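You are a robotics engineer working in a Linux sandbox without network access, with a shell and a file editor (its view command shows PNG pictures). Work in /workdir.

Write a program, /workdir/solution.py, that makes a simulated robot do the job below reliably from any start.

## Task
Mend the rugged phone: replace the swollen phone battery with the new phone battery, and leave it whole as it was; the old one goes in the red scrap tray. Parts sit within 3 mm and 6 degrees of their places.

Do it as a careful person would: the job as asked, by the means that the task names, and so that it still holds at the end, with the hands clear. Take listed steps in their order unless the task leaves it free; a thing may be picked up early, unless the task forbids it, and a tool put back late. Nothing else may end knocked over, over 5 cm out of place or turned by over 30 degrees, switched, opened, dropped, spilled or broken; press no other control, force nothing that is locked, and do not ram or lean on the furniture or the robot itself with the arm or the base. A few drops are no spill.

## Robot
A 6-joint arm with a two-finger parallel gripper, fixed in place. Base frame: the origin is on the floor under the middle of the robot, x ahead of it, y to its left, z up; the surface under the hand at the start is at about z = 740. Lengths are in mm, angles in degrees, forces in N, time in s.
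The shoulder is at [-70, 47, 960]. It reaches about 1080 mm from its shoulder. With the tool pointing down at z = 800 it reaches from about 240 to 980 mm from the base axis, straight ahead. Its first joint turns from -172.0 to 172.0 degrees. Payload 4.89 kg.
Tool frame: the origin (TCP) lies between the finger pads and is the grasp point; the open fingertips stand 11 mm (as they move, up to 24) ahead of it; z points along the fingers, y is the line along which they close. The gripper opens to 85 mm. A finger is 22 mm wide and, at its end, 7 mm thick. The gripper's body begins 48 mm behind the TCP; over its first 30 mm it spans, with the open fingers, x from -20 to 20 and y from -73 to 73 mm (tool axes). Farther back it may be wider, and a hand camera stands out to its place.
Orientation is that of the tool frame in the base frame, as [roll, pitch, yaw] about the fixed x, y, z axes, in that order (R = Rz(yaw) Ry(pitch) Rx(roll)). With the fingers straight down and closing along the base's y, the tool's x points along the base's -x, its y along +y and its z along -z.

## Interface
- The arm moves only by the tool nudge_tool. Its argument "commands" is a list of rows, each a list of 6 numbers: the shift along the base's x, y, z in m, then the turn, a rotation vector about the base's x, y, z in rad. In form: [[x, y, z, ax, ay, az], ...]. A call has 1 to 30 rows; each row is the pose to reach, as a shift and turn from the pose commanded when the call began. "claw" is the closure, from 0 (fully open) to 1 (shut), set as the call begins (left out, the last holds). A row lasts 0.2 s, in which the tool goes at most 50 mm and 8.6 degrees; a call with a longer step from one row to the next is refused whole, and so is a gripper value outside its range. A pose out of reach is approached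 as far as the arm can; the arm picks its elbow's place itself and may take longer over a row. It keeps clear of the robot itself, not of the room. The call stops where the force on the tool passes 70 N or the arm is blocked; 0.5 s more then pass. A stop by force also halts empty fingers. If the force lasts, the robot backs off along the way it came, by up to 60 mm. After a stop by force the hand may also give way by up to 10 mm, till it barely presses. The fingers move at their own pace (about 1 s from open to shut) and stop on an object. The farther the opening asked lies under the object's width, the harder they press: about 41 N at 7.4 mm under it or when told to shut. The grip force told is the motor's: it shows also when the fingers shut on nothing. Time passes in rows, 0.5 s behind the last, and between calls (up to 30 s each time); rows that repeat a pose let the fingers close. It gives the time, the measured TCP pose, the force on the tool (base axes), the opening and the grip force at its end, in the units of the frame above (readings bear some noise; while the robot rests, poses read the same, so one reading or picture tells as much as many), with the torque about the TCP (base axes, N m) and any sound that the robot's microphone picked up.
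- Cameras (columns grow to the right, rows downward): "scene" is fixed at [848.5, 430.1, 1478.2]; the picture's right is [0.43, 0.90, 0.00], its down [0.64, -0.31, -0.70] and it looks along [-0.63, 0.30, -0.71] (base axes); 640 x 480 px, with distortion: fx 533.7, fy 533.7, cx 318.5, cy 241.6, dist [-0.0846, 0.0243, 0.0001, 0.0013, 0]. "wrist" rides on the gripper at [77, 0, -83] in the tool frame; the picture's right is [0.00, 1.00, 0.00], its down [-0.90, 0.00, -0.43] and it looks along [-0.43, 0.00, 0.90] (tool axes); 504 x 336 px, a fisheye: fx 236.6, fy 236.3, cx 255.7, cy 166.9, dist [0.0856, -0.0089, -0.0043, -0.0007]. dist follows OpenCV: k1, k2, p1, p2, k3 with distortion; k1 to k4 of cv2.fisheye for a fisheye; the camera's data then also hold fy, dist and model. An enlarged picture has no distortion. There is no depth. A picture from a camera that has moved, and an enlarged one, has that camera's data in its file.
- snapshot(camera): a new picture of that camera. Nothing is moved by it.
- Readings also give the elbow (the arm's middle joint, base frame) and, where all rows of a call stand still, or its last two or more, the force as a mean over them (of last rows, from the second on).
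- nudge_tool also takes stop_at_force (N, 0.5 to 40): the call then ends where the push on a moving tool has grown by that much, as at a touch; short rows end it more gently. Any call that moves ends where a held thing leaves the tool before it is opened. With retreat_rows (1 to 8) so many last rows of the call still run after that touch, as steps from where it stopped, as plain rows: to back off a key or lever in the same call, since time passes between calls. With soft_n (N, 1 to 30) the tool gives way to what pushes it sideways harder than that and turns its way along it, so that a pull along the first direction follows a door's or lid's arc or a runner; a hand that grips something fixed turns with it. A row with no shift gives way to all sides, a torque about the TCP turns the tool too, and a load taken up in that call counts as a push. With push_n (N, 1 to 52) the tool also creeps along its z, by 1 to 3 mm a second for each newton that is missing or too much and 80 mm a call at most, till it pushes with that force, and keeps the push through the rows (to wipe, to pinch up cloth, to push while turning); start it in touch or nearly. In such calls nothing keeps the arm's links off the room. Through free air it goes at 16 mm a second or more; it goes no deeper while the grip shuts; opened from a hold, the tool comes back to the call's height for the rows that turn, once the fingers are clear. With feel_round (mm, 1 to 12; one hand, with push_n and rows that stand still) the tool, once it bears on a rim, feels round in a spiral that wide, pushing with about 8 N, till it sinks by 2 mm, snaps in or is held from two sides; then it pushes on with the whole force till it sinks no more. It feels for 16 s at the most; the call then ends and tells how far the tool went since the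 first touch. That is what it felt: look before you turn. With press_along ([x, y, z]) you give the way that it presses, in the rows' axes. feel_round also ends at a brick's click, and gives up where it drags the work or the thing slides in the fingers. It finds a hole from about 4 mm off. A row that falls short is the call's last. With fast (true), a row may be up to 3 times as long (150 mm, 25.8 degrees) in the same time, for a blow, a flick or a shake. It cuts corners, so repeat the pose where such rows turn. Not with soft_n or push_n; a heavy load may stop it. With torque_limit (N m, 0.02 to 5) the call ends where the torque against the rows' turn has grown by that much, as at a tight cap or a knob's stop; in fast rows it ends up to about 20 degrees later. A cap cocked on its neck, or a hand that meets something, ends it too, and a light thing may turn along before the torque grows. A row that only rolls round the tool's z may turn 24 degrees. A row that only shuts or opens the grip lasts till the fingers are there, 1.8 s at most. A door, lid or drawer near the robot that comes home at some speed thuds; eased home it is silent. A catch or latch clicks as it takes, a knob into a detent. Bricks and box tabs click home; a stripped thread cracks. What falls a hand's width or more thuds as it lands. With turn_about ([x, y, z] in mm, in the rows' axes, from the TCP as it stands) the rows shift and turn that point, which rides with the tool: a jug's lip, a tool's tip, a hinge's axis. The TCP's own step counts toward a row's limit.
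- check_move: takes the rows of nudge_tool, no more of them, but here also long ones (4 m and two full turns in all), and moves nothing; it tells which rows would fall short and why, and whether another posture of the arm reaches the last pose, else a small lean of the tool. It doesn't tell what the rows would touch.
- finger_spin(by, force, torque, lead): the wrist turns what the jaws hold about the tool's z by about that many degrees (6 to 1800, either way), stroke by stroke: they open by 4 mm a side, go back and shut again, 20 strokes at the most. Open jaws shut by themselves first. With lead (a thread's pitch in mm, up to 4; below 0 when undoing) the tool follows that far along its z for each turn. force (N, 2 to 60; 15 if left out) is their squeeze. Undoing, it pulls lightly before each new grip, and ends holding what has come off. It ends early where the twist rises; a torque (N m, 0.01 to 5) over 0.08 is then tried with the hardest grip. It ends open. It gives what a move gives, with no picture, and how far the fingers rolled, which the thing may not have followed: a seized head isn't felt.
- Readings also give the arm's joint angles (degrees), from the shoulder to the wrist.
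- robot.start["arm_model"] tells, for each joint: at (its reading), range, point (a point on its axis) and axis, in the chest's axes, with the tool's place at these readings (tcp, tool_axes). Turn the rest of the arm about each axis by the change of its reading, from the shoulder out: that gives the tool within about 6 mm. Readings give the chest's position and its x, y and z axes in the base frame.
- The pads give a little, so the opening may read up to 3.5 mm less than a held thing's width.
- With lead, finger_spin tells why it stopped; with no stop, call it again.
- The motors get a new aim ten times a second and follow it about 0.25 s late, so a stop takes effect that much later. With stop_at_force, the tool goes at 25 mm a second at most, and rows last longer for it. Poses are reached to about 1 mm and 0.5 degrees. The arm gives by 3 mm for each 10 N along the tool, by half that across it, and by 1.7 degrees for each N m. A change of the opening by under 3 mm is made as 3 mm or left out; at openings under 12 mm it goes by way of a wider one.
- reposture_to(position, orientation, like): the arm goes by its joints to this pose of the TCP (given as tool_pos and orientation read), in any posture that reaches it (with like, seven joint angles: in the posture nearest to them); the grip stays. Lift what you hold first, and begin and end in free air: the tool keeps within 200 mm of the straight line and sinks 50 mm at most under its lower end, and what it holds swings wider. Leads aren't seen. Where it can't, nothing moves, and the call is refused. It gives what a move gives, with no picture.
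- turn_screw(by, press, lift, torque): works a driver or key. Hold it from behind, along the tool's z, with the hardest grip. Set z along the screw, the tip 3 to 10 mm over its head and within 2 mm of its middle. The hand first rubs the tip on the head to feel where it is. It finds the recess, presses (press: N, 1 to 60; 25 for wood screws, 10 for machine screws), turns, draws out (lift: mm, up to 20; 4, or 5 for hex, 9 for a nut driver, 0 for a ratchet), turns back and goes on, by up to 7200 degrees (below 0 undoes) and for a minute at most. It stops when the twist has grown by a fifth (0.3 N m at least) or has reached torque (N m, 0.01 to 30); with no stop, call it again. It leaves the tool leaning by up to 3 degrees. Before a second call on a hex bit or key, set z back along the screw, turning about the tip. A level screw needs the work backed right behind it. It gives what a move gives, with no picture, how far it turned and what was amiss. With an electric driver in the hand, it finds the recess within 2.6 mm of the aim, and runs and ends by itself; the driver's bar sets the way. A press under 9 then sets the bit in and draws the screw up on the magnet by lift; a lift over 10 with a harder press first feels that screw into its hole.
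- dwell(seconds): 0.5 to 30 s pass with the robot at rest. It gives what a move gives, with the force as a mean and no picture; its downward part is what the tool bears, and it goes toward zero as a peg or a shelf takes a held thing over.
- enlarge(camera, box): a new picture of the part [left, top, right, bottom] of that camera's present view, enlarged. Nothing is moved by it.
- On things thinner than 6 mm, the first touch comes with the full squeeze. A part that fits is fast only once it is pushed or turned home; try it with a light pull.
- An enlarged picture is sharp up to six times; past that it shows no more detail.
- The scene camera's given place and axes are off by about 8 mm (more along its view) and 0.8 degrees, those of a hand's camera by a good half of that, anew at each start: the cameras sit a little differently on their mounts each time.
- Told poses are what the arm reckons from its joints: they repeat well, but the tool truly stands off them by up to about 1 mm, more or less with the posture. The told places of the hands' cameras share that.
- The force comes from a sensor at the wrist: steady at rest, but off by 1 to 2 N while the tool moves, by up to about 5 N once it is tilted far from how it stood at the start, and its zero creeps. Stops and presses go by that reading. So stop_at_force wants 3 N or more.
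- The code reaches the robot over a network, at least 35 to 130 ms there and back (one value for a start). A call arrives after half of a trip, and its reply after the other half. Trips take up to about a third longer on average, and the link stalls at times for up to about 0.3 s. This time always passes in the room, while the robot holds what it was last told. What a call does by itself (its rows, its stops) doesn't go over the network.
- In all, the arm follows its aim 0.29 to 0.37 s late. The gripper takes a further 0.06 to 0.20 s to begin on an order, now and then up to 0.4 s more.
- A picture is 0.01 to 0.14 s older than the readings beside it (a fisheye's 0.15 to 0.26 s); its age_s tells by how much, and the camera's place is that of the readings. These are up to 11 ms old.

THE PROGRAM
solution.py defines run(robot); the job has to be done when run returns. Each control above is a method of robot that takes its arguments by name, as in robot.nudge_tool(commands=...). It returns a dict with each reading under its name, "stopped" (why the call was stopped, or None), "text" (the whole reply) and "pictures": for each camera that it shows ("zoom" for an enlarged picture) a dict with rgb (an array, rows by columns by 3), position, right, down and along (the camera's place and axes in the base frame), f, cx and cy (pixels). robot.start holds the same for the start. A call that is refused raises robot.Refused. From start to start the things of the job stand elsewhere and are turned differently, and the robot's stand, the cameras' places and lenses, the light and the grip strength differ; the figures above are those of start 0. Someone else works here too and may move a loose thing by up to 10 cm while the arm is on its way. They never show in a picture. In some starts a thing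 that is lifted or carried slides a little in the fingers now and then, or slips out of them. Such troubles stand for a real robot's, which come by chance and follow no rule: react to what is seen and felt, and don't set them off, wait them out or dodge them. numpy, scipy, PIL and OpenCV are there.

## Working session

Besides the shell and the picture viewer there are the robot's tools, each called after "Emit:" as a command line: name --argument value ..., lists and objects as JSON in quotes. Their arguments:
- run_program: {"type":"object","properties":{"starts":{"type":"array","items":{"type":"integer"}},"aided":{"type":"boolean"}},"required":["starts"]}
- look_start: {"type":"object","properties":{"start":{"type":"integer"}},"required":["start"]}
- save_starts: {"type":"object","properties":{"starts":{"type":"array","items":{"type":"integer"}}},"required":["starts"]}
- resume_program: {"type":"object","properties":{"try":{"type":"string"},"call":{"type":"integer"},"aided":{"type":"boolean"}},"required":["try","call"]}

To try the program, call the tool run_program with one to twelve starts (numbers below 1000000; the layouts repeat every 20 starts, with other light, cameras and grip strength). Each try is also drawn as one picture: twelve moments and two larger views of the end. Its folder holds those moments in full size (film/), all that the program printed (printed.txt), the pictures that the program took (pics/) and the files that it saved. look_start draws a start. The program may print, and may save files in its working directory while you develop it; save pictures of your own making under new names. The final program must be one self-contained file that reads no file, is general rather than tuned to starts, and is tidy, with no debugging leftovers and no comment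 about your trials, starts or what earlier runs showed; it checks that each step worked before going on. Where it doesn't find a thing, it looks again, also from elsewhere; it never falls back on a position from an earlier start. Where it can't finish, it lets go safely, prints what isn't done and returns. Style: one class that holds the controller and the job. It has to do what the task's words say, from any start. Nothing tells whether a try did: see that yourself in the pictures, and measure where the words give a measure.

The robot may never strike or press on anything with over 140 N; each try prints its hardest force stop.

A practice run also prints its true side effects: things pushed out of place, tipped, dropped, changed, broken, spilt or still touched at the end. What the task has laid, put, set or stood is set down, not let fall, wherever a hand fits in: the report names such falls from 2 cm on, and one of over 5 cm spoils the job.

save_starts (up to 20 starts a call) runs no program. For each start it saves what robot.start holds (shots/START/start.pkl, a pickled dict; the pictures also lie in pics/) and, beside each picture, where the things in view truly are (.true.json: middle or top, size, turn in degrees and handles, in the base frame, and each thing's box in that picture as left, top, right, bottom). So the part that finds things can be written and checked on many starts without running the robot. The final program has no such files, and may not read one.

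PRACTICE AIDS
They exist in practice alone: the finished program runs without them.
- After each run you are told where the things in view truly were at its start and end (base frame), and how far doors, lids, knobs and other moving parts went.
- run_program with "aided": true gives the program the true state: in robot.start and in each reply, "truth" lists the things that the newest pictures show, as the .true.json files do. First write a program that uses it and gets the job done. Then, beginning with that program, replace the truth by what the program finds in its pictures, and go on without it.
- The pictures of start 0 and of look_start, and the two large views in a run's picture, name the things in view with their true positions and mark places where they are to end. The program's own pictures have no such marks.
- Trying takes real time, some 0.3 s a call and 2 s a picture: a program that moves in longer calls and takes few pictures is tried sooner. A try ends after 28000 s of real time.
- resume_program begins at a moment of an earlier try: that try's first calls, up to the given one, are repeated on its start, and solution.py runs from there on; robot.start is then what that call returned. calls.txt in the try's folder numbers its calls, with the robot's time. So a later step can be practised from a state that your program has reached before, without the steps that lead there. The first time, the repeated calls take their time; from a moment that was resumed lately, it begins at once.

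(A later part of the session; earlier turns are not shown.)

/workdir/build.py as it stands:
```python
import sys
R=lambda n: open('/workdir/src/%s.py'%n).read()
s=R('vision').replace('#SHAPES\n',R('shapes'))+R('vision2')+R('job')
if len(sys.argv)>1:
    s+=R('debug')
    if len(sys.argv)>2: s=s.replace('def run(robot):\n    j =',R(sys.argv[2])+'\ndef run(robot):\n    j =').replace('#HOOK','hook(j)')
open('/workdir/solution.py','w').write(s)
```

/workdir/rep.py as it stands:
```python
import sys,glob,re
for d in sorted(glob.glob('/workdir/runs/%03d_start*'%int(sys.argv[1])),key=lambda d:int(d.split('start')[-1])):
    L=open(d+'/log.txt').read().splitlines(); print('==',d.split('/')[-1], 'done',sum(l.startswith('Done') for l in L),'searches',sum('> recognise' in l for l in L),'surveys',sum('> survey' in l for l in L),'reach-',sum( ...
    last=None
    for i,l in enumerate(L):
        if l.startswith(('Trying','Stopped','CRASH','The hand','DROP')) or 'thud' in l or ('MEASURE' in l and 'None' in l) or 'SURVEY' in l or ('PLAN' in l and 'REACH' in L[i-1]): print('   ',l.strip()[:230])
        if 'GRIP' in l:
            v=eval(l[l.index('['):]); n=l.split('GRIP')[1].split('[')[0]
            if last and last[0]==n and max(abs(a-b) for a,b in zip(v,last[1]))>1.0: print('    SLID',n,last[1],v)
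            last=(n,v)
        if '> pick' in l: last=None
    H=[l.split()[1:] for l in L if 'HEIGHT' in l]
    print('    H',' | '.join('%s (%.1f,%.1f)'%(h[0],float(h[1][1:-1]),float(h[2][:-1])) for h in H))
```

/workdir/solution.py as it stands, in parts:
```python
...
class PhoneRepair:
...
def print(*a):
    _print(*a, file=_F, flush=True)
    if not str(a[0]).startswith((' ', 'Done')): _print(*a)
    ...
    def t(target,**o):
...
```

```bash
cd /workdir; python3 rep.py 33 | cut -c1-200 | grep -v "^    DROP\|slipped out"
```

```text
== 033_start341 done 10 searches 6 surveys 7 reach- 0 ['t734']
    SURVEY connector shield [-25.78, -96.93, -22.0, 0.0, 0.0, 2.2]
    SURVEY swollen battery [211.27, 15.81, -18.0, 0.0, 0.0, 0.72]
    SURVEY new battery [1.97, 9.62, 2.89, 2.92, 2.21, 0.42]
    PLAN 2s new battery axis 0 grasp [2.57, 9.47, 18.45, 2.21, 0.0, 90.42] room 1.1 goal [58.0, -113.36, -5.88, 0.0, 2.92, 90.0] part [58.0, -114.0, -21.44, 0.0, 0.0, -0.0]
    SURVEY battery connector [-64.73, -77.56, -15.55, 171.09, -88.09, -9.05]
    PLAN 3s battery connector axis 1 grasp [-45.19, -83.78, 4.92, -0.42, 45.83, -18.27] room 2.2 goal [25.05, -114.0, 4.53, 0.0, -30.05, -0.0] part [39.9, -114.0, -20.35, -0.0, -16.0, -180.0]
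    SURVEY battery connector [40.43, -115.16, -22.0, 0.0, 0.0, -179.67]
    PLAN 2s connector shield axis 0 grasp [-25.44, -96.82, 7.71, 0.0, 0.0, 92.12] room 2.2 goal [-82.0, -120.0, 7.71, 0.0, -0.0, 90.0] part [-82.0, -120.0, -22.0, 0.0, 0.0, -0.0]
    SURVEY connector shield [-37.15, -101.65, -22.0, 0.0, 0.0, 1.06]
    SURVEY back cover [-0.99, -200.59, -22.0, 0.0, 0.0, 2.26]
    H -0.03 (-0.1,0.2) | 1.32 (0.0,0.2) | 1.44 (0.1,-0.0) | 1.19 (0.3,0.1)
== 033_start343 done 10 searches 6 surveys 6 reach- 3 ['t721']
    SURVEY connector shield [-32.07, -11.1, 2.45, -1.03, 0.81, 5.19]
    PLAN 3s connector shield axis 1 grasp [-36.89, -11.14, 24.36, -1.05, -9.17, 5.37] room 1.6 goal [54.89, -120.0, -0.15, 0.0, -9.98, -0.0] part [60.0, -120.0, -22.0, 0.0, 0.0, 0.0]
    SURVEY battery connector [-25.17, -13.39, 1.61, 10.57, -0.68, -3.02]
    PLAN 2s battery connector axis 1 grasp [-25.49, -18.42, 28.64, 10.56, 0.0, -2.89] room 0.5 goal [-31.23, -116.0, 5.5, 0.0, 0.69, 0.0] part [-31.5, -116.0, -22.0, 0.0, 0.0, -0.0]
    SURVEY swollen battery None
    SURVEY swollen battery [178.17, 12.23, -7.07, 1.7, 18.21, 0.07]
    PLAN 2s swollen battery axis 1 grasp [185.0, 11.59, 13.58, -1.7, -18.33, -179.92] room 2.2 goal [225.02, 15.11, 3.79, 0.0, -0.12, 0.02] part [225.06, 15.11, -17.98, -0.0, 0.0, -179.98]
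    SURVEY battery connector [-47.77, 27.02, 0.0, 0.0, 0.0, -1.22]
    PLAN 3s battery connector axis 1 grasp [-47.77, 27.02, 29.0, 0.0, 0.0, -1.22] room 0.5 goal [-31.5, -116.0, 7.0, 0.0, -0.0, -0.0] part [-31.5, -116.0, -22.0, 0.0, 0.0, -0.0]
    SURVEY connector shield [-3.59, -36.04, -3.9, 39.01, 0.38, -1.2]
    PLAN 3s connector shield axis 0 grasp [-3.58, -45.72, 27.98, 0.38, -9.17, 88.74] room 0.5 goal [-110.0, -107.45, 8.87, 0.0, 29.85, 90.0] part [-110.0, -120.0, -22.0, 0.0, 0.0, -0.0]
    H -0.17 (-0.0,-0.1) | 1.27 (0.3,0.4) | 1.39 (-0.1,-0.1) | 0.98 (-0.1,0.6)
== 033_start346 done 10 searches 6 surveys 9 reach- 0 ['t845']
    SURVEY connector shield [-26.31, -67.43, -15.04, 14.43, 0.11, 11.08]
    PLAN 2s connector shield axis 0 grasp [-25.83, -69.62, 12.89, 0.11, 0.0, 101.08] room 2.2 goal [32.0, -117.21, 5.6, 0.0, 14.43, 90.0] part [32.0, -122.0, -22.0, -0.0, 0.0, -0.0]
    SURVEY battery connector [-32.02, -29.19, 9.35, 90.12, -4.47, -105.72]
    PLAN 3s battery connector axis 2 grasp [-38.86, -35.59, 33.55, -0.13, -18.33, 74.33] room 2.2 goal [-26.05, -92.06, 2.23, 0.0, 51.2, 90.0] part [-21.25, -111.93, -13.75, 90.0, -74.0, -90.0]
    SURVEY battery connector [-21.79, -110.76, -14.86, -127.65, -86.23, 125.31]
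    PLAN 2s battery connector axis 1 grasp [-38.5, -108.9, 7.53, -3.37, -27.46, -0.84] room 2.1 goal [-14.09, -114.0, 2.08, 0.0, 48.81, 0.0] part [-31.9, -114.0, -19.52, 0.0, -16.0, -0.0]
    SURVEY battery connector [-33.91, -113.53, -21.95, 1.85, -1.86, -1.65]
    PLAN 2s battery connector axis 1 grasp [-34.09, -114.37, 4.03, 1.85, -0.0, -1.59] room 1.4 goal [-32.82, -114.0, 3.99, 0.0, 1.86, 0.0] part [-33.5, -114.0, -22.0, 0.0, 0.0, -0.0]
    SURVEY swollen battery [210.41, 14.19, -18.0, 0.0, 0.0, 0.06]
    SURVEY battery connector [-57.67, -83.06, -16.34, 179.28, -88.65, -28.83]
    PLAN 2s battery connector axis 1 grasp [-43.07, -91.33, 6.16, 0.02, -27.5, 150.44] room 1.8 goal [-14.37, -140.0, 2.26, 0.0, 47.85, 0.0] part [-31.9, -140.0, -19.66, 0.0, -16.0, -0.0]
    SURVEY battery connector [-31.05, -140.34, -22.0, 0.0, 0.0, 0.3]
    SURVEY connector shield [26.07, -124.98, -22.0, 0.0, 0.0, 20.83]
    SURVEY back cover [-0.28, -177.34, -22.0, 0.0, 0.0, 0.03]
    H 0.04 (-0.2,0.3) | 1.18 (0.1,0.4) | 1.70 (-0.2,0.5) | 0.93 (-0.1,0.1)
== 033_start349 done 10 searches 6 surveys 10 reach- 5 ['t976']
    SURVEY connector shield [-66.65, -86.84, -9.24, -179.9, 0.33, -76.81]
    PLAN 4s connector shield axis 0 grasp [-91.16, -89.59, 5.73, 0.33, 0.0, 13.19] room -6.0 goal [3.12, -144.5, 5.1, 0.33, 0.0, 90.0] part [6.03, -120.01, -9.87, -179.9, 0.33, -0.0]
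    SURVEY connector shield [4.02, -118.77, -10.14, -179.75, 0.35, 4.92]
    PLAN 4s connector shield axis 1 grasp [12.89, -118.05, 0.66, 0.44, 55.0, 5.28] room 2.1 goal [-10.54, -120.0, 0.51, 0.0, -33.39, -0.0] part [0.0, -120.0, -8.7, -180.0, -88.04, -0.0]
    SURVEY connector shield None
    SURVEY connector shield [-3.53, -119.49, -12.67, 1.35, -74.97, 178.52]
    PLAN 2s connector shield axis 1 grasp [15.57, -119.45, 2.43, 0.44, -36.67, 179.56] room 1.9 goal [-3.63, -120.0, 0.36, 0.0, 38.31, -180.0] part [6.0, -120.0, -22.0, 0.0, 0.0, 180.0]
    SURVEY battery connector [-37.13, -26.09, 10.69, 179.67, -12.69, -51.77]
    PLAN 2s battery connector axis 1 grasp [-31.41, -33.19, 30.02, 0.34, -18.33, 128.05] room 0.5 goal [-29.39, -116.0, 1.66, 0.0, 50.98, 0.0] part [-44.25, -116.0, -13.7, 180.0, -82.0, -180.0]
    SURVEY battery connector [-43.22, -116.5, -15.47, -138.57, -87.39, 137.62]
    PLAN 3s battery connector axis 1 grasp [-59.98, -115.53, 6.97, -1.94, -27.49, -0.09] room 2.0 goal [-38.19, -116.0, 2.15, 0.0, 48.45, 0.0] part [-55.9, -116.0, -19.57, 0.0, -16.0, -0.0]
    SURVEY battery connector [-57.13, -115.72, -22.0, 0.0, 0.0, -1.26]
    SURVEY new battery [-65.3, -24.0, 3.96, 0.96, 2.36, -67.71]
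    PLAN 2s new battery axis 1 grasp [-65.59, -24.26, 25.71, -0.96, 0.0, 112.25] room 2.2 goal [-129.23, -120.0, 0.2, 0.0, 2.36, 0.0] part [-130.0, -120.0, -21.55, -0.0, 0.0, 180.0]
    SURVEY battery connector [-76.31, -94.13, -22.0, 0.0, 0.0, -47.15]
    SURVEY connector shield [-6.87, -56.63, -21.04, 0.24, -6.83, 91.09]
    PLAN 2s connector shield axis 1 grasp [-6.6, -65.44, 1.77, 0.24, 9.17, 91.16] room 2.1 goal [-80.04, -132.0, 1.7, 0.0, 16.0, 0.0] part [-74.0, -132.0, -22.0, 0.0, 0.0, -0.0]
    H 0.19 (0.3,-0.1) | 1.26 (0.3,0.4) | 1.36 (0.4,-0.4) | 1.18 (-0.1,0.1)
== 033_start351 done 10 searches 6 surveys 13 reach- 4 ['t1094']
    SURVEY connector shield None
    SURVEY connector shield None
    SURVEY connector shield None
    SURVEY connector shield [-35.66, -6.54, 7.44, -1.26, -73.94, 6.28]
    PLAN 2s connector shield axis 1 grasp [-49.2, -7.62, 28.65, -0.43, -36.67, 5.33] room 2.1 goal [-9.33, -120.0, 0.45, 0.0, 29.28, 0.0] part [-23.16, -120.0, -20.6, 0.0, -8.0, -0.0]
    SURVEY connector shield [-21.3, -119.43, -22.0, 0.0, 0.0, 0.11]
    SURVEY battery connector [-54.26, -51.11, -10.0, 0.0, 0.0, -2.55]
    PLAN 1s battery connector axis 0 grasp [-47.09, -58.67, 16.5, 0.0, -9.17, 87.45] room 2.2 goal [-78.0, -123.24, 4.5, 0.0, -9.17, 90.0] part [-85.5, -116.0, -22.0, 0.0, 0.0, 0.0]
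    SURVEY swollen battery [148.93, 10.53, -4.17, 1.05, -31.81, -0.07]
    PLAN 2s swollen battery axis 1 grasp [136.71, 10.14, 14.15, 0.91, -9.17, 0.34] room 2.2 goal [221.69, 15.2, 8.71, 0.0, 14.65, 0.01] part [225.49, 15.2, -12.99, 0.0, -8.0, 0.01]
    SURVEY swollen battery [225.34, 15.88, -18.0, 0.0, 0.0, 0.1]
    SURVEY new battery [5.4, 10.09, 2.05, 1.9, 3.03, -15.73]
    PLAN 2s new battery axis 0 grasp [7.83, 15.18, 20.2, 3.07, -9.15, 73.79] room 0.6 goal [64.0, -107.84, -4.02, 0.0, -7.27, 90.0] part [64.0, -114.0, -22.0, 0.0, 0.0, 0.0]
    SURVEY battery connector [-46.04, -34.24, 2.11, -13.44, -0.84, 2.88]
    PLAN 3s battery connector axis 1 grasp [-46.43, -27.51, 30.32, -13.44, 0.0, 2.68] room 2.2 goal [-85.14, -116.0, 7.0, 0.0, 0.86, 0.0] part [-85.5, -116.0, -22.0, 0.0, 0.0, -0.0]
    SURVEY connector shield [15.12, -89.06, -9.79, 179.75, 0.0, 124.33]
    PLAN 3s connector shield axis 1 grasp [16.5, -91.15, -0.22, -0.25, 0.0, 124.33] room 2.0 goal [-132.5, -121.93, -0.3, -0.25, -0.0, 0.0] part [-130.0, -121.97, -9.88, 179.75, 0.0, -0.0]
    SURVEY connector shield [-130.21, -123.01, -9.51, -179.93, -0.37, 0.13]
    PLAN 4s connector shield axis 1 grasp [-121.21, -123.0, 1.25, 0.11, 55.0, 0.22] room 2.1 goal [-146.39, -122.0, 0.73, 0.0, -32.66, -0.0] part [-136.0, -122.0, -8.7, -180.0, -88.04, -0.0]
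    SURVEY connector shield [-142.09, -121.05, -11.19, -10.4, -80.88, -169.48]
    PLAN 2s connector shield axis 1 grasp [-121.05, -121.34, 1.94, 2.86, 54.97, 2.59] room 2.1 goal [-139.68, -122.0, 0.83, 0.0, -26.03, -0.0] part [-130.0, -122.0, -22.0, -0.0, 0.0, -180.0]
    H -0.08 (-0.1,-0.1) | 1.36 (0.2,0.2) | 1.49 (0.0,-0.1) | 1.15 (0.0,0.4)
== 033_start354 done 10 searches 9 surveys 10 reach- 0 ['t991']
    SURVEY connector shield [-15.31, -12.64, 7.06, 6.79, 1.49, -7.73]
    PLAN 3s connector shield axis 0 grasp [-14.69, -13.8, 36.7, 1.49, 0.0, 82.27] room 2.2 goal [24.0, -117.55, 7.56, 0.0, 6.79, 90.0] part [24.0, -120.0, -22.0, 0.0, 0.0, -0.0]
    SURVEY new battery None
    SURVEY new battery None
    SURVEY new battery None
    SURVEY new battery None
    PLAN 2s new battery axis 0 grasp [8.99, -80.7, -4.92, 0.0, 0.0, 86.67] room 1.5 goal [-74.0, -170.0, -4.92, 0.0, -0.0, 90.0] part [-74.0, -170.0, -22.0, 0.0, 0.0, 0.0]
    MEASURE new battery None
    SURVEY new battery [-74.09, -170.65, -22.03, -0.92, 0.6, -0.03]
    PLAN 2s new battery axis 1 grasp [-78.73, -170.25, 2.25, -0.94, 9.17, -0.17] room 0.5 goal [95.11, -114.0, 2.23, 0.0, 8.57, 0.0] part [100.0, -114.0, -22.0, 0.0, 0.0, -0.0]
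    Trying again: the fingers didn't close on the new battery.
    MEASURE new battery None
    SLID  new battery  [-0.44, -0.15, -23.31, -0.11, 0.1, -0.1] [-0.51, -0.23, -25.86, -0.11, -0.96, -0.22]
    SURVEY battery connector [-47.24, -27.9, 1.22, 0.81, 11.3, -71.85]
    PLAN 2s battery connector axis 1 grasp [-47.32, -28.96, 30.12, -0.79, -0.0, 107.99] room 1.3 goal [-21.8, -116.0, 6.53, 0.0, 11.31, 0.0] part [-26.5, -116.0, -22.0, -0.0, 0.0, 180.0]
    MEASURE connector shield None
    MEASURE connector shield None
    SURVEY connector shield [9.64, -162.04, -17.57, -1.33, 49.21, -28.2]
    PLAN 1s connector shield axis 1 grasp [19.85, -166.93, 3.59, -0.98, 27.5, -27.65] room 2.1 goal [-56.63, -120.0, 0.4, 0.0, -21.72, -0.0] part [-48.0, -120.0, -22.0, 0.0, 0.0, 0.0]
    SURVEY connector shield [-31.53, -94.08, -22.0, 0.0, 0.0, -13.53]
    PLAN 2s connector shield axis 0 grasp [-31.53, -94.08, 7.71, 0.0, 0.0, 76.47] room 2.2 goal [30.0, -120.0, 7.71, 0.0, -0.0, 90.0] part [30.0, -120.0, -22.0, -0.0, 0.0, 0.0]
    SURVEY back cover [18.25, -100.89, -22.0, 0.0, 0.0, -0.08]
    H 0.84 (0.5,0.2) | 1.15 (0.0,0.2) | 1.01 (0.3,0.2) | 1.18 (-0.1,0.1)
== 033_start356 done 10 searches 9 surveys 11 reach- 0 ['t1034']
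    SURVEY connector shield [-27.2, -106.84, -19.21, -0.11, 47.21, 8.45]
    PLAN 2s connector shield axis 1 grasp [-18.08, -105.44, 1.86, -0.09, 36.67, 8.47] room 1.5 goal [24.81, -120.0, -0.74, 0.0, -10.54, -0.0] part [34.0, -120.0, -21.83, 0.0, 0.0, 0.0]
    SURVEY battery connector [-30.57, -85.47, -22.0, 0.0, 0.0, -0.11]
    MEASURE scrap tray None
    MEASURE scrap tray None
    MEASURE scrap tray None
    SURVEY swollen battery [178.03, 13.69, -7.0, -0.03, 18.11, 0.01]
    PLAN 2s swollen battery axis 1 grasp [184.87, 13.71, 13.66, -0.03, 18.33, 0.01] room 2.2 goal [224.74, 15.33, 3.81, 0.0, 0.22, -0.01] part [224.67, 15.33, -17.96, 0.0, 0.0, -0.01]
    SURVEY new battery [42.84, 85.49, -22.0, 0.0, 0.0, 14.71]
    PLAN 2s new battery axis 0 grasp [42.84, 85.49, -4.92, 0.0, 0.0, 104.71] room 1.5 goal [-102.0, -116.0, -4.92, 0.0, 0.0, 90.0] part [-102.0, -116.0, -22.0, 0.0, 0.0, -0.0]
    SURVEY new battery [-73.14, -88.82, -22.0, 0.0, 0.0, 15.12]
    PLAN 2s new battery axis 1 grasp [-86.56, -92.45, 0.08, 0.0, 45.83, -164.88] room -1.0 goal [125.9, -114.0, 1.05, 0.0, 45.83, 0.0] part [112.0, -114.0, -21.02, -0.0, 0.0, 180.0]
    SURVEY new battery [38.6, -19.39, 2.57, -0.02, -4.49, -36.25]
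    PLAN 2s new battery axis 0 grasp [37.52, -18.6, 19.6, -4.49, 0.0, 53.75] room 0.4 goal [-100.0, -114.0, -4.92, 0.0, -0.02, 90.0] part [-100.0, -114.0, -22.0, -0.0, 0.0, 0.0]
    SURVEY battery connector [-81.59, -75.65, -22.0, 0.0, 0.0, 20.97]
    PLAN 2s battery connector axis 1 grasp [-92.59, -79.87, 5.62, -0.0, -27.5, 20.97] room 0.5 goal [-45.27, -122.0, 5.62, 0.0, -27.5, -0.0] part [-33.5, -122.0, -22.0, 0.0, 0.0, 0.0]
    SURVEY connector shield None
    SURVEY connector shield None
    SURVEY connector shield [22.74, -81.17, -12.25, -0.94, -74.95, 33.78]
    PLAN 1s connector shield axis 1 grasp [8.6, -90.22, 6.44, -0.3, -36.67, 33.06] room 0.2 goal [-30.3, -122.0, 0.18, 0.0, 38.28, 0.0] part [-44.0, -122.0, -20.88, 0.0, -0.0, -0.0]
    SURVEY back cover [2.97, -52.82, -4.57, 29.63, 0.02, 0.13]
    PLAN 2s back cover axis 1 grasp [3.02, -72.9, 30.73, 29.63, 0.0, 0.11] room 1.5 goal [-0.01, -234.0, 18.61, 0.0, -0.03, -0.0] part [0.0, -234.0, -22.0, 0.0, 0.0, 0.0]
    H -0.15 (0.0,0.1) | 1.44 (0.3,0.1) | 1.44 (0.1,0.2) | 1.06 (0.1,0.6)
== 033_start358 done 10 searches 20 surveys 15 reach- 0 ['t1166']
    SURVEY connector shield [32.7, -85.74, -9.95, 179.64, 0.52, 84.11]
    PLAN 4s connector shield axis 0 grasp [56.81, -91.11, 5.23, -0.52, -0.0, -5.89] room -6.0 goal [-127.19, -97.51, 5.48, -0.52, 0.0, 90.0] part [-130.05, -122.04, -9.7, 179.64, 0.52, -180.0]
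    Trying again: the fingers didn't close on the connector shield.
    SURVEY connector shield [-30.27, -112.8, -9.62, -179.9, -0.36, 83.86]
    PLAN 4s connector shield axis 1 grasp [-29.29, -103.87, 1.14, 0.17, 55.0, 84.0] room 2.1 goal [-120.39, -120.0, 0.72, 0.0, -32.67, -0.0] part [-110.0, -120.0, -8.7, -180.0, -88.04, -0.0]
    Trying again: the fingers found no room beside the connector shield.
    SURVEY connector shield [-30.17, -112.67, -9.62, 179.71, 0.05, 83.82]
    PLAN 4s connector shield axis 0 grasp [-54.82, -113.0, 5.26, -0.05, 0.0, -6.18] room -6.0 goal [46.98, -144.51, 5.03, -0.05, 0.0, 90.0] part [43.99, -120.03, -9.85, 179.71, 0.05, 180.0]
    SURVEY connector shield [42.72, -121.02, -9.63, 179.74, -1.01, -175.39]
    PLAN 3s connector shield axis 1 grasp [35.74, -121.64, 2.63, 0.33, -36.67, 4.41] room 2.1 goal [61.87, -120.0, -1.04, 0.0, 50.36, 0.0] part [50.0, -120.0, -8.67, 180.0, -88.04, -180.0]
    SURVEY connector shield [52.52, -119.95, -13.74, 1.4, -74.0, -1.03]
    PLAN 2s connector shield axis 1 grasp [32.52, -120.17, 2.69, 0.48, -36.67, 0.03] room 2.1 goal [54.28, -120.0, 1.76, 0.0, 37.33, 0.0] part [44.0, -120.0, -22.0, 0.0, 0.0, -0.0]
    SURVEY battery connector [-33.53, -26.58, 0.0, 0.0, 0.0, 9.48]
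    PLAN 2s battery connector axis 1 grasp [-33.53, -26.58, 29.0, -0.0, -0.0, 9.48] room 0.5 goal [-31.5, -116.0, 7.0, 0.0, -0.0, -0.0] part [-31.5, -116.0, -22.0, 0.0, 0.0, -0.0]
    SURVEY swollen battery [118.6, 24.04, -5.09, -13.99, 17.57, -4.46]
    PLAN 2s swollen battery axis 1 grasp [128.9, 28.81, 15.18, -14.95, 26.7, -7.0] room 2.2 goal [228.76, 15.27, 5.27, 0.0, 9.42, 0.17] part [225.44, 15.26, -17.72, 0.0, 0.0, 0.17]
    SURVEY connector shield None
    SURVEY connector shield None
    SURVEY connector shield None
    SURVEY connector shield None
    MEASURE connector shield None
    MEASURE connector shield None
    MEASURE connector shield None
    MEASURE connector shield None
    MEASURE connector shield None
    MEASURE connector shield None
    MEASURE connector shield None
    MEASURE connector shield None
    MEASURE connector shield None
    MEASURE connector shield None
    MEASURE connector shield None
    MEASURE connector shield None
    MEASURE connector shield None
    MEASURE connector shield None
    SURVEY connector shield None
    SURVEY connector shield None
    SURVEY connector shield [-24.82, -113.62, -20.2, -0.66, 46.05, 154.1]
    PLAN 1s connector shield axis 1 grasp [-33.02, -109.93, 3.62, 0.48, -18.33, -25.58] room 2.1 goal [44.91, -120.0, 1.0, 0.0, 27.72, 0.0] part [34.0, -120.0, -22.0, -0.0, 0.0, 180.0]
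    SURVEY back cover [0.16, -221.94, -22.0, 0.0, 0.0, 0.11]
    H 0.07 (0.2,-0.0) | 1.42 (0.3,0.4) | 0.97 (0.4,-0.1) | 0.79 (0.1,-0.1)
```

```bash
cd /workdir && for s in 354 356; do echo == $s; grep -n -A22 "PLAN 2s new battery axis 0 grasp \[\(8.99\|42.84\)" runs/033_start$s/log.txt | grep -v "fit " | cut -c1-200; done; echo; grep -l "new battery axis 0\|swollen battery axis 0" runs/0[23]*/log.txt | while read f; do awk -v f=$f '/PLAN.*battery axis 0/{p=$0; c=1; next} c&&/Trying/{print f, substr(p,1,110), "=>", $0; c=0} c&&/> release/{print f, substr(p,1,110), "=> ok"; c=0}' $f; done | cut -c6-220
```

```text
== 354
432:  PLAN 2s new battery axis 0 grasp [8.99, -80.7, -4.92, 0.0, 0.0, 86.67] room 1.5 goal [-74.0, -170.0, -4.92, 0.0, -0.0, 90.0] part [-74.0, -170.0, -22.0, 0.0, 0.0, 0.0]
433-  > pick
434-    #207 t385 [18.27, -81.09, 58.2, -0.3, -0.1, -3.18] err [-0.2, -0.5, 0.2] F [0.8, -0.1, -0.1] op 85.1 0.2 j6 53.0  
435-    #208 t388 [9.17, -80.5, 58.7, -0.3, -0.2, 86.52] err [0.2, 0.2, 0.7] F [1.0, -0.9, -0.2] op 81.1 0.0 j6 -35.9  
436-    #209 t390 [8.97, -81.5, 9.1, -0.3, -0.2, 86.42] err [-0.0, -0.8, 0.5] F [0.5, -0.3, 0.6] op 81.1 0.0 j6 -35.9  
437-    #210 t391 [8.97, -81.5, 9.2, -0.3, -0.2, 86.42] err [-0.0, -0.8, 0.6] F [0.4, 0.0, 0.4] op 81.1 0.1 j6 -35.9  
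438-    #211 t393 [9.17, -80.7, 9.0, -0.3, -0.2, 86.42] err [0.2, -0.5, 0.4] F [0.6, -0.2, 0.4] op 81.1 0.1 j6 -35.9  
439-    #212 t395 [9.47, -80.6, -4.3, -0.3, -0.2, 86.42] err [0.5, -0.4, 0.6] F [0.6, -0.1, -0.2] op 81.1 0.1 j6 -35.9  
440-    #213 t397 [9.47, -80.6, -4.1, -0.3, -0.2, 86.42] err [0.5, -0.4, 0.8] F [0.6, -0.3, 0.4] op 72.0 34.5 j6 -35.9  
441-    #214 t399 [9.37, -80.5, 5.5, -0.3, -0.2, 86.42] err [0.4, -0.3, 0.4] F [0.6, -0.2, -1.0] op 72.0 34.2 j6 -35.9  
442-  > set_down
443-    #215 t400 [8.87, -81.0, 38.0, -0.3, -0.2, 86.42] err [-0.1, -0.8, 0.8] F [0.6, -0.3, -2.0] op 72.0 34.3 j6 -35.9  
444-    #216 t403 [-74.1, -169.82, 37.3, -0.3, -0.1, 89.92] err [-0.1, -0.0, 0.1] F [1.2, 0.2, -0.6] op 72.0 34.5 j6 -38.0  
445-    #217 t406 [-73.8, -169.82, 6.4, -0.3, -0.1, 89.92] err [0.2, -0.0, 0.2] F [0.9, 0.0, -0.5] op 72.0 33.7 j6 -38.1  
446-    #218 t408 [-73.9, -169.62, -4.1, -0.3, -0.1, 89.82] err [0.0, 0.0, 0.0] F [0.1, 0.0, 0.3] op 72.0 34.0 j6 -38.1 stopped in row 10: the force on the tool changed by as much as was asked; the co
447-  > release
448-    #219 t410 [-73.9, -169.62, -4.1, -0.3, -0.1, 89.82] err [0.0, 0.0, 0.0] F [0.0, -0.3, 0.2] op 80.0 0.0 j6 -38.1  
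449-    #220 t412 [-73.8, -169.82, 10.1, -0.3, -0.1, 89.82] err [0.1, -0.2, 0.2] F [0.1, 0.0, -0.4] op 80.0 0.0 j6 -38.1  
450-  > observe new battery
451-  > measure new battery
452-    #221 t413 [-73.9, -169.92, 58.2, -0.3, -0.2, 89.82] err [0.0, -0.3, 0.1] F [0.9, -0.9, -0.9] op 80.0 0.0 j6 -38.1  
453-    #222 t416 [-63.6, -170.22, 58.0, -0.1, -0.1, 0.32] err [0.2, -0.4, -0.0] F [0.7, -0.3, -0.4] op 85.1 0.0 j6 50.1  
454-    #223 t417 [-63.5, -170.12, 53.2, -0.1, -0.1, 0.42] err [0.3, -0.3, 0.2] F [0.6, 0.2, -0.3] op 85.1 0.0 j6 50.0  
== 356
472:  PLAN 2s new battery axis 0 grasp [42.84, 85.49, -4.92, 0.0, 0.0, 104.71] room 1.5 goal [-102.0, -116.0, -4.92, 0.0, 0.0, 90.0] part [-102.0, -116.0, -22.0, 0.0, 0.0, -0.0]
473-  > pick
474-    #220 t385 [52.51, 88.52, 58.7, -0.0, -0.2, 15.06] err [0.1, 0.2, 0.7] F [0.5, 0.2, -0.4] op 85.2 0.1 j6 38.5  
475-    #221 t388 [42.91, 86.11, 58.3, 0.1, -0.2, 104.96] err [0.1, 0.6, 0.3] F [0.6, 0.0, -0.2] op 81.2 0.1 j6 -51.0  
476-    #222 t390 [42.51, 85.91, 8.6, 0.1, -0.2, 104.76] err [-0.3, 0.4, 0.0] F [0.2, 0.2, -0.2] op 81.2 0.0 j6 -50.8  
477-    #223 t391 [42.51, 85.91, 8.7, 0.1, -0.2, 104.76] err [-0.3, 0.4, 0.1] F [0.6, 0.1, -0.1] op 81.2 0.1 j6 -50.8  
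478-    #224 t393 [43.11, 85.21, 8.5, 0.1, -0.2, 104.76] err [0.0, 0.0, -0.1] F [0.6, 0.3, -0.3] op 81.2 0.1 j6 -50.9  
479-    #225 t394 [43.31, 85.41, -4.4, 0.1, -0.2, 104.76] err [0.2, 0.2, 0.5] F [0.4, 0.0, 0.3] op 81.2 0.0 j6 -50.9  
480-    #226 t397 [43.31, 85.41, -4.2, 0.1, -0.2, 104.76] err [0.2, 0.2, 0.7] F [0.2, 0.0, 0.3] op 72.0 36.4 j6 -50.9  
481-    #227 t399 [43.21, 85.51, 5.2, 0.1, -0.2, 104.76] err [0.1, 0.3, 0.1] F [0.9, 0.3, -1.3] op 72.0 36.4 j6 -50.9  
482-  > set_down
483-    #228 t400 [43.01, 85.31, 37.2, 0.1, -0.2, 104.76] err [-0.1, 0.1, 0.3] F [1.1, 0.0, -1.4] op 72.0 36.2 j6 -50.9  
484-    #229 t407 [-95.37, -106.95, 37.7, -0.1, -0.5, 90.96] err [0.1, 0.1, 0.1] F [0.5, 0.8, -0.5] op 80.0 0.1 j6 -37.2  
485-    #230 t407 [-95.37, -106.95, 37.7, -0.1, -0.5, 90.96] err [0.1, 0.1, 0.1] F [0.5, 0.8, -0.5] op 80.0 0.1 j6 -37.2  
486-Trying again: the new battery slipped out of the fingers.
487-  > free_spots new battery
488-    #231 t408 [-95.37, -107.15, 57.9, -0.1, -0.5, 90.96] err [0.1, -0.1, -0.2] F [0.7, 0.3, -0.6] op 80.4 0.1 j6 -37.2  
489-    #232 t411 [20.01, -180.02, 238.3, -0.1, 0.1, 0.16] err [0.0, -0.0, 0.3] F [0.6, 0.9, 0.0] op 85.2 0.1 j6 36.3  
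490-  SPOTS [[112.0, -114.0], [146.0, -164.0], [174.0, -110.0]]
491-  > observe new battery
492-  > survey new battery
493-    #234 t413 [-43.77, -106.49, 112.8, -0.1, 0.1, 0.16] err [-0.3, 0.3, -0.2] F [0.6, -0.3, -0.2] op 85.2 0.0 j6 48.6  
494-    #236 t415 [-43.45, -216.19, 112.8, -0.1, 0.1, 0.16] err [-0.0, 0.6, -0.2] F [0.7, 0.6, 0.0] op 85.2 0.0 j6 37.5  

020_start10/log.txt   PLAN 2s swollen battery axis 0 grasp [94.89, 6.97, 18.77, 0.48, 0.0, 91.7] room 2.2 goal [224.85, 15.15, -2. => ok
020_start11/log.txt   PLAN 2s swollen battery axis 0 grasp [66.37, 3.05, 19.48, -0.52, -0.0, 92.42] room 2.2 goal [224.95, 15.39,  => ok
020_start12/log.txt   PLAN 2s new battery axis 0 grasp [39.71, 74.32, 1.03, -1.43, 9.16, 86.42] room 2.2 goal [58.0, -117.62, -5.0 => ok
020_start13/log.txt   PLAN 1s new battery axis 0 grasp [-1.42, 0.34, 19.56, 4.25, 0.0, 93.7] room 0.5 goal [48.0, -113.85, -4.92,  => ok
021_start102/log.txt   PLAN 1s new battery axis 0 grasp [5.08, 86.51, -4.92, 0.0, 0.0, 83.34] room 1.5 goal [60.0, -116.0, -4.92, 0 => ok
022_start118/log.txt   PLAN 2s swollen battery axis 0 grasp [72.46, 4.17, 19.12, -0.08, 0.0, 89.74] room 2.2 goal [224.97, 15.31, - => ok
024_start140/log.txt   PLAN 2s swollen battery axis 0 grasp [125.33, 11.73, 20.89, 1.01, 0.0, 86.74] room 1.7 goal [224.91, 13.34,  => ok
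024_start153/log.txt   PLAN 1s swollen battery axis 0 grasp [36.26, 0.69, 20.76, -4.15, 0.0, 88.59] room 1.8 goal [224.77, 15.18, 0 => ok
024_start155/log.txt   PLAN 2s swollen battery axis 0 grasp [139.95, 8.63, 16.26, 4.82, 0.0, 85.67] room 2.2 goal [224.8, 15.13, -2 => ok
024_start157/log.txt   PLAN 2s swollen battery axis 0 grasp [96.08, 13.01, 20.88, 1.77, 9.16, 96.09] room 2.2 goal [225.15, 17.19,  => ok
024_start177/log.txt   PLAN 2s swollen battery axis 0 grasp [127.27, 5.1, 19.63, 4.49, -9.14, 90.49] room 1.7 goal [224.89, 14.0, - => ok
029_start302/log.txt   PLAN 1s new battery axis 0 grasp [5.43, 86.7, -4.92, 0.0, 0.0, 83.36] room 1.5 goal [-106.0, -114.0, -4.92,  => ok
030_start323/log.txt   PLAN 1s swollen battery axis 0 grasp [37.24, 1.12, 19.11, -3.82, -0.0, 89.59] room 0.4 goal [225.13, 14.42,  => ok
030_start325/log.txt   PLAN 2s new battery axis 0 grasp [-142.34, -28.82, 2.61, -8.89, 0.0, 50.87] room 1.9 goal [58.0, -114.56, -4 => ok
030_start327/log.txt   PLAN 2s swollen battery axis 0 grasp [65.95, 3.29, 19.48, 0.04, 0.0, 91.3] room 2.2 goal [225.08, 14.79, -2. => ok
030_start339/log.txt   PLAN 2s new battery axis 0 grasp [-47.74, -89.54, -4.92, 0.0, 0.0, 102.27] room 1.5 goal [158.0, -184.0, -4. => ok
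033_start341/log.txt   PLAN 2s new battery axis 0 grasp [2.57, 9.47, 18.45, 2.21, 0.0, 90.42] room 1.1 goal [58.0, -113.36, -5.88,  => ok
033_start351/log.txt   PLAN 2s new battery axis 0 grasp [7.83, 15.18, 20.2, 3.07, -9.15, 73.79] room 0.6 goal [64.0, -107.84, -4.02 => ok
033_start354/log.txt   PLAN 2s new battery axis 0 grasp [8.99, -80.7, -4.92, 0.0, 0.0, 86.67] room 1.5 goal [-74.0, -170.0, -4.92,  => ok
033_start356/log.txt   PLAN 2s new battery axis 0 grasp [42.84, 85.49, -4.92, 0.0, 0.0, 104.71] room 1.5 goal [-102.0, -116.0, -4.9 => Trying again: the new battery slipped out of the fingers.
033_start356/log.txt   PLAN 2s new battery axis 0 grasp [37.52, -18.6, 19.6, -4.49, 0.0, 53.75] room 0.4 goal [-100.0, -114.0, -4.9 => ok
```

```bash
cd /workdir && sed -n '372,432p;450,545p' runs/033_start354/log.txt | grep -v " 0.5 score" | cut -c1-175 | grep -v "^    #.*op 85.[0-9] 0.[0-9] j6"
```

```text
    #167 t283 [4.16, -40.8, 42.7, -0.2, -0.1, 6.42] err [0.1, -0.4, 0.3] F [0.5, -0.8, 0.5] op 54.0 0.0 j6 47.4  
    #168 t283 [4.16, -40.8, 42.7, -0.2, -0.1, 6.42] err [0.1, -0.4, 0.3] F [0.5, -0.8, 0.5] op 54.0 0.0 j6 47.4  
Trying again: the new battery slipped out of the fingers.
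  > free_spots new battery
    #169 t284 [4.16, -40.8, 58.3, -0.2, -0.1, 6.42] err [0.1, -0.4, 0.3] F [0.3, -0.3, -0.7] op 54.0 0.0 j6 47.4  
  SPOTS [[-74.0, -170.0], [-134.0, -172.0], [100.0, -164.0]]
  > observe new battery
  > survey new battery
      fallen 10s [42, 43, 44]
      fit new battery hull pic [42, 43, 44] 10 score 0.43 [3.11, -79.31, 7.87, -7.72, -52.07, 1.22]
  SURVEY new battery None
  > survey new battery
      fallen 11s [45, 46, 47]
      fit new battery hull pic [45, 46, 47] 10 score 0.37 [14.43, -82.95, -8.75, -31.41, -0.36, -3.24]
  SURVEY new battery None
  > survey new battery
      fallen 13s [48, 49, 50]
      fit new battery hull pic [48, 49, 50] 10 score 0.35 [10.56, -52.49, -4.13, -49.61, 0.08, 176.68]
  SURVEY new battery None
  > survey new battery
      fallen 13s [51, 52, 53]
      fit new battery hull pic [51, 52, 53] 10 score 0.32 [11.43, -49.18, -12.11, -22.99, 0.14, 176.74]
  SURVEY new battery None
  > recognise new battery
      fit new battery marks pic [54] 10 score 0.96 [8.38, -80.24, -18.91, -0.01, -0.07, -3.53]
      fit new battery marks pic [54] 10 score 0.56 [10.73, -52.76, -24.61, -0.01, -0.01, 176.54]
      fit new battery marks pic [54] 10 score 0.34 [81.27, 1.29, -17.37, 0.01, 0.05, -89.35]
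      fit new battery marks pic [54] 10 score 0.28 [83.77, -17.64, -21.62, 0.01, 0.02, -90.01]
      fit new battery marks pic [54] 10 score 0.26 [-75.84, 2.47, -20.46, -0.0, -0.01, 90.21]
      fit new battery marks pic [55] 10 score 0.90 [8.46, -79.99, -18.89, 0.02, -0.19, -3.3]
      likeness 2.45
  > measure new battery
      fit new battery marks pic [56] 0.15 score 1.00 [8.99, -80.7, -22.0, -0.0, -0.0, -3.33]
      likeness 4.35
      fit new battery marks pic [56] 10 score 1.00 [9.28, -80.7, -22.59, -0.22, -0.47, -3.35]
      likeness 4.29
  MEASURE new battery [8.99, -80.7, -22.0, 0.0, 0.0, -3.33]
  > plan_transfer new battery
  > can_reach
  REACH True
  PLAN 2s new battery axis 0 grasp [8.99, -80.7, -4.92, 0.0, 0.0, 86.67] room 1.5 goal [-74.0, -170.0, -4.92, 0.0, -0.0, 90.0] part [-74.0, -170.0, -22.0, 0.0, 0.0, 0.0]
  > observe new battery
  > measure new battery
    #221 t413 [-73.9, -169.92, 58.2, -0.3, -0.2, 89.82] err [0.0, -0.3, 0.1] F [0.9, -0.9, -0.9] op 80.0 0.0 j6 -38.1  
      fit new battery marks pic [57] 0.15 score 0.92 [-73.41, -170.1, -22.0, -0.0, -0.0, -0.24]
      likeness 4.73
      fit new battery marks pic [57] 10 score 0.96 [-72.97, -170.14, -22.14, -0.34, -1.46, -0.35]
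      likeness 4.85
  MEASURE new battery [-73.41, -170.1, -22.0, 0.0, 0.0, -0.24]
  > pick
    #226 t420 [-73.5, -170.82, 57.8, 0.0, -0.1, -0.08] err [-0.1, -0.7, -0.2] F [1.5, -0.2, 0.0] op 55.3 0.0 j6 51.7  
    #227 t422 [-73.5, -170.92, 14.9, -0.1, -0.1, -0.08] err [-0.1, -0.8, 0.1] F [0.4, 0.1, -0.1] op 55.3 0.0 j6 51.7  
    #228 t423 [-73.5, -170.92, 15.0, -0.1, -0.1, -0.08] err [-0.1, -0.8, 0.2] F [0.5, 0.3, -0.4] op 55.3 0.0 j6 51.7  
    #229 t424 [-73.0, -169.82, 14.7, -0.1, -0.1, -0.08] err [0.4, -0.3, -0.1] F [0.8, 0.1, 0.3] op 55.3 0.2 j6 51.7  
    #230 t426 [-72.7, -169.72, 1.4, 0.0, -0.1, -0.08] err [0.7, -0.2, 0.3] F [0.6, -0.3, 0.0] op 55.3 0.0 j6 51.7  
    #231 t429 [-72.8, -169.72, 1.5, -0.1, -0.1, -0.08] err [0.6, -0.2, 0.4] F [0.5, -0.2, 0.3] op 46.0 33.9 j6 51.7  
  > check_grip
      fit new battery marks pic [58] 0.2 score 1.00 [-73.33, -169.86, -22.01, -0.01, -0.01, -0.21]
  GRIP new battery [-0.57, -0.1, -23.51, 0.09, 0.09, -0.12]
    #233 t434 [-72.9, -169.72, 11.1, -0.1, -0.1, -0.08] err [0.0, 0.0, -0.1] F [0.2, -0.5, -1.0] op 54.3 0.1 j6 51.7  
    #234 t434 [-72.9, -169.72, 11.1, -0.1, -0.1, -0.08] err [0.0, 0.0, -0.1] F [0.2, -0.5, -1.0] op 54.3 0.1 j6 51.7  
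Trying again: the new battery slipped out of the fingers.
  > free_spots new battery
    #235 t435 [-73.1, -170.12, 57.9, 0.0, -0.1, -0.08] err [-0.2, -0.4, -0.2] F [0.5, -0.7, -0.8] op 54.3 0.0 j6 51.7  
  SPOTS [[100.0, -114.0], [100.0, -174.0], [152.0, -144.0]]
  > observe new battery
  > survey new battery
      fallen 13s [60, 61, 62]
      fit new battery hull pic [60, 61, 62] 10 score 0.84 [-74.09, -170.65, -22.03, -0.92, 0.6, -0.03]
  > measure new battery
      fit new battery marks pic [63] 0.15 score 0.00 [-74.09, -170.65, -22.0, 0.0, 0.0, -0.03]
      likeness 0.88
      fit new battery marks pic [63] 10 score 0.00 [-74.09, -170.65, -22.0, 0.0, 0.0, -0.03]
      likeness 0.88
  MEASURE new battery None
  SURVEY new battery [-74.09, -170.65, -22.03, -0.92, 0.6, -0.03]
  > plan_transfer new battery
  > can_reach
  REACH True
  PLAN 2s new battery axis 1 grasp [-78.73, -170.25, 2.25, -0.94, 9.17, -0.17] room 0.5 goal [95.11, -114.0, 2.23, 0.0, 8.57, 0.0] part [100.0, -114.0, -22.0, 0.0, 0.0, -0.0]
  > pick
    #249 t464 [-78.6, -169.92, 59.7, -0.7, 9.2, -0.08] err [0.1, 0.1, -0.1] F [1.5, -0.1, 0.3] op 55.3 0.1 j6 47.7  
    #250 t466 [-78.8, -170.42, 17.1, -0.7, 9.2, -0.08] err [-0.1, -0.4, 0.5] F [0.5, -0.4, 1.0] op 55.3 0.1 j6 47.6  
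    #251 t467 [-78.8, -170.42, 17.2, -0.6, 9.2, -0.08] err [-0.1, -0.4, 0.6] F [0.4, -0.6, 1.1] op 55.3 0.1 j6 47.6  
    #252 t469 [-78.9, -170.42, 2.2, -0.7, 9.2, -0.08] err [-0.2, -0.2, -0.0] F [0.7, -0.4, 1.1] op 55.3 0.0 j6 47.6  
    #253 t472 [-78.9, -170.32, 2.7, -0.6, 9.2, -0.08] err [-0.2, -0.1, 0.5] F [0.1, 0.1, 2.0] op 0.0 24.6 j6 47.6  
    #254 t474 [-78.8, -170.62, 1.9, -0.9, 9.3, -0.18] err [-0.1, -0.4, -0.3] F [1.0, -0.9, 0.5] op 54.7 0.0 j6 47.7  
Trying again: the fingers didn't close on the new battery.
  > free_spots new battery
    #255 t475 [-78.4, -170.42, 60.0, -0.8, 9.2, -0.18] err [0.3, -0.2, 0.2] F [0.5, -0.9, -0.3] op 54.7 0.0 j6 47.7  
    #256 t478 [20.21, -179.89, 238.2, 0.0, -0.1, -0.08] err [0.2, 0.1, 0.2] F [0.3, 0.2, -0.4] op 84.7 0.0 j6 40.7  
  SPOTS [[100.0, -114.0], [100.0, -174.0], [152.0, -144.0]]
  > observe new battery
  > measure new battery
    #258 t480 [-64.4, -170.92, 57.8, 0.0, -0.1, -0.08] err [-0.3, -0.3, -0.2] F [0.9, -0.3, 0.2] op 84.7 0.1 j6 50.6  
```

```bash
cd /workdir && python3 build.py && awk 'length>120' solution.py; wc -l solution.py; python3 -m pyflakes solution.py 2>&1 | head; python3 - <<'E'
import ast,re,collections
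s=open('/workdir/solution.py').read(); t=ast.parse(s)
names=[n.name for n in ast.walk(t) if isinstance(n,(ast.FunctionDef,ast.ClassDef))]+[x.id for n in t.body if isinstance(n,ast.Assign) for x in ast.walk(n.targets[0]) if isinstance(x,ast.Name)]
print('unused',[n for n in names if len(re.findall(r'\b'+n+r'\b',s))<2])
print('attrs',[a for a in set(re.findall(r'self\.(\w+)',s)) if len(re.findall(r'\b'+a+r'\b',s))<2])
print(re.findall(r'.*(?:open\(|pickle|truth|start \d|trial).*',s))
E
rm -rf src_v6; cp -r src src_v6; cp solution.py clean_v6.py
```

```text
1194 solution.py
python3.13: No module named pyflakes
unused ['__init__']
attrs []
['        values = robust_fit(lambda trial: misses(sightings, placed(trial)), weight, values, spread, 0.45 * span)']
```

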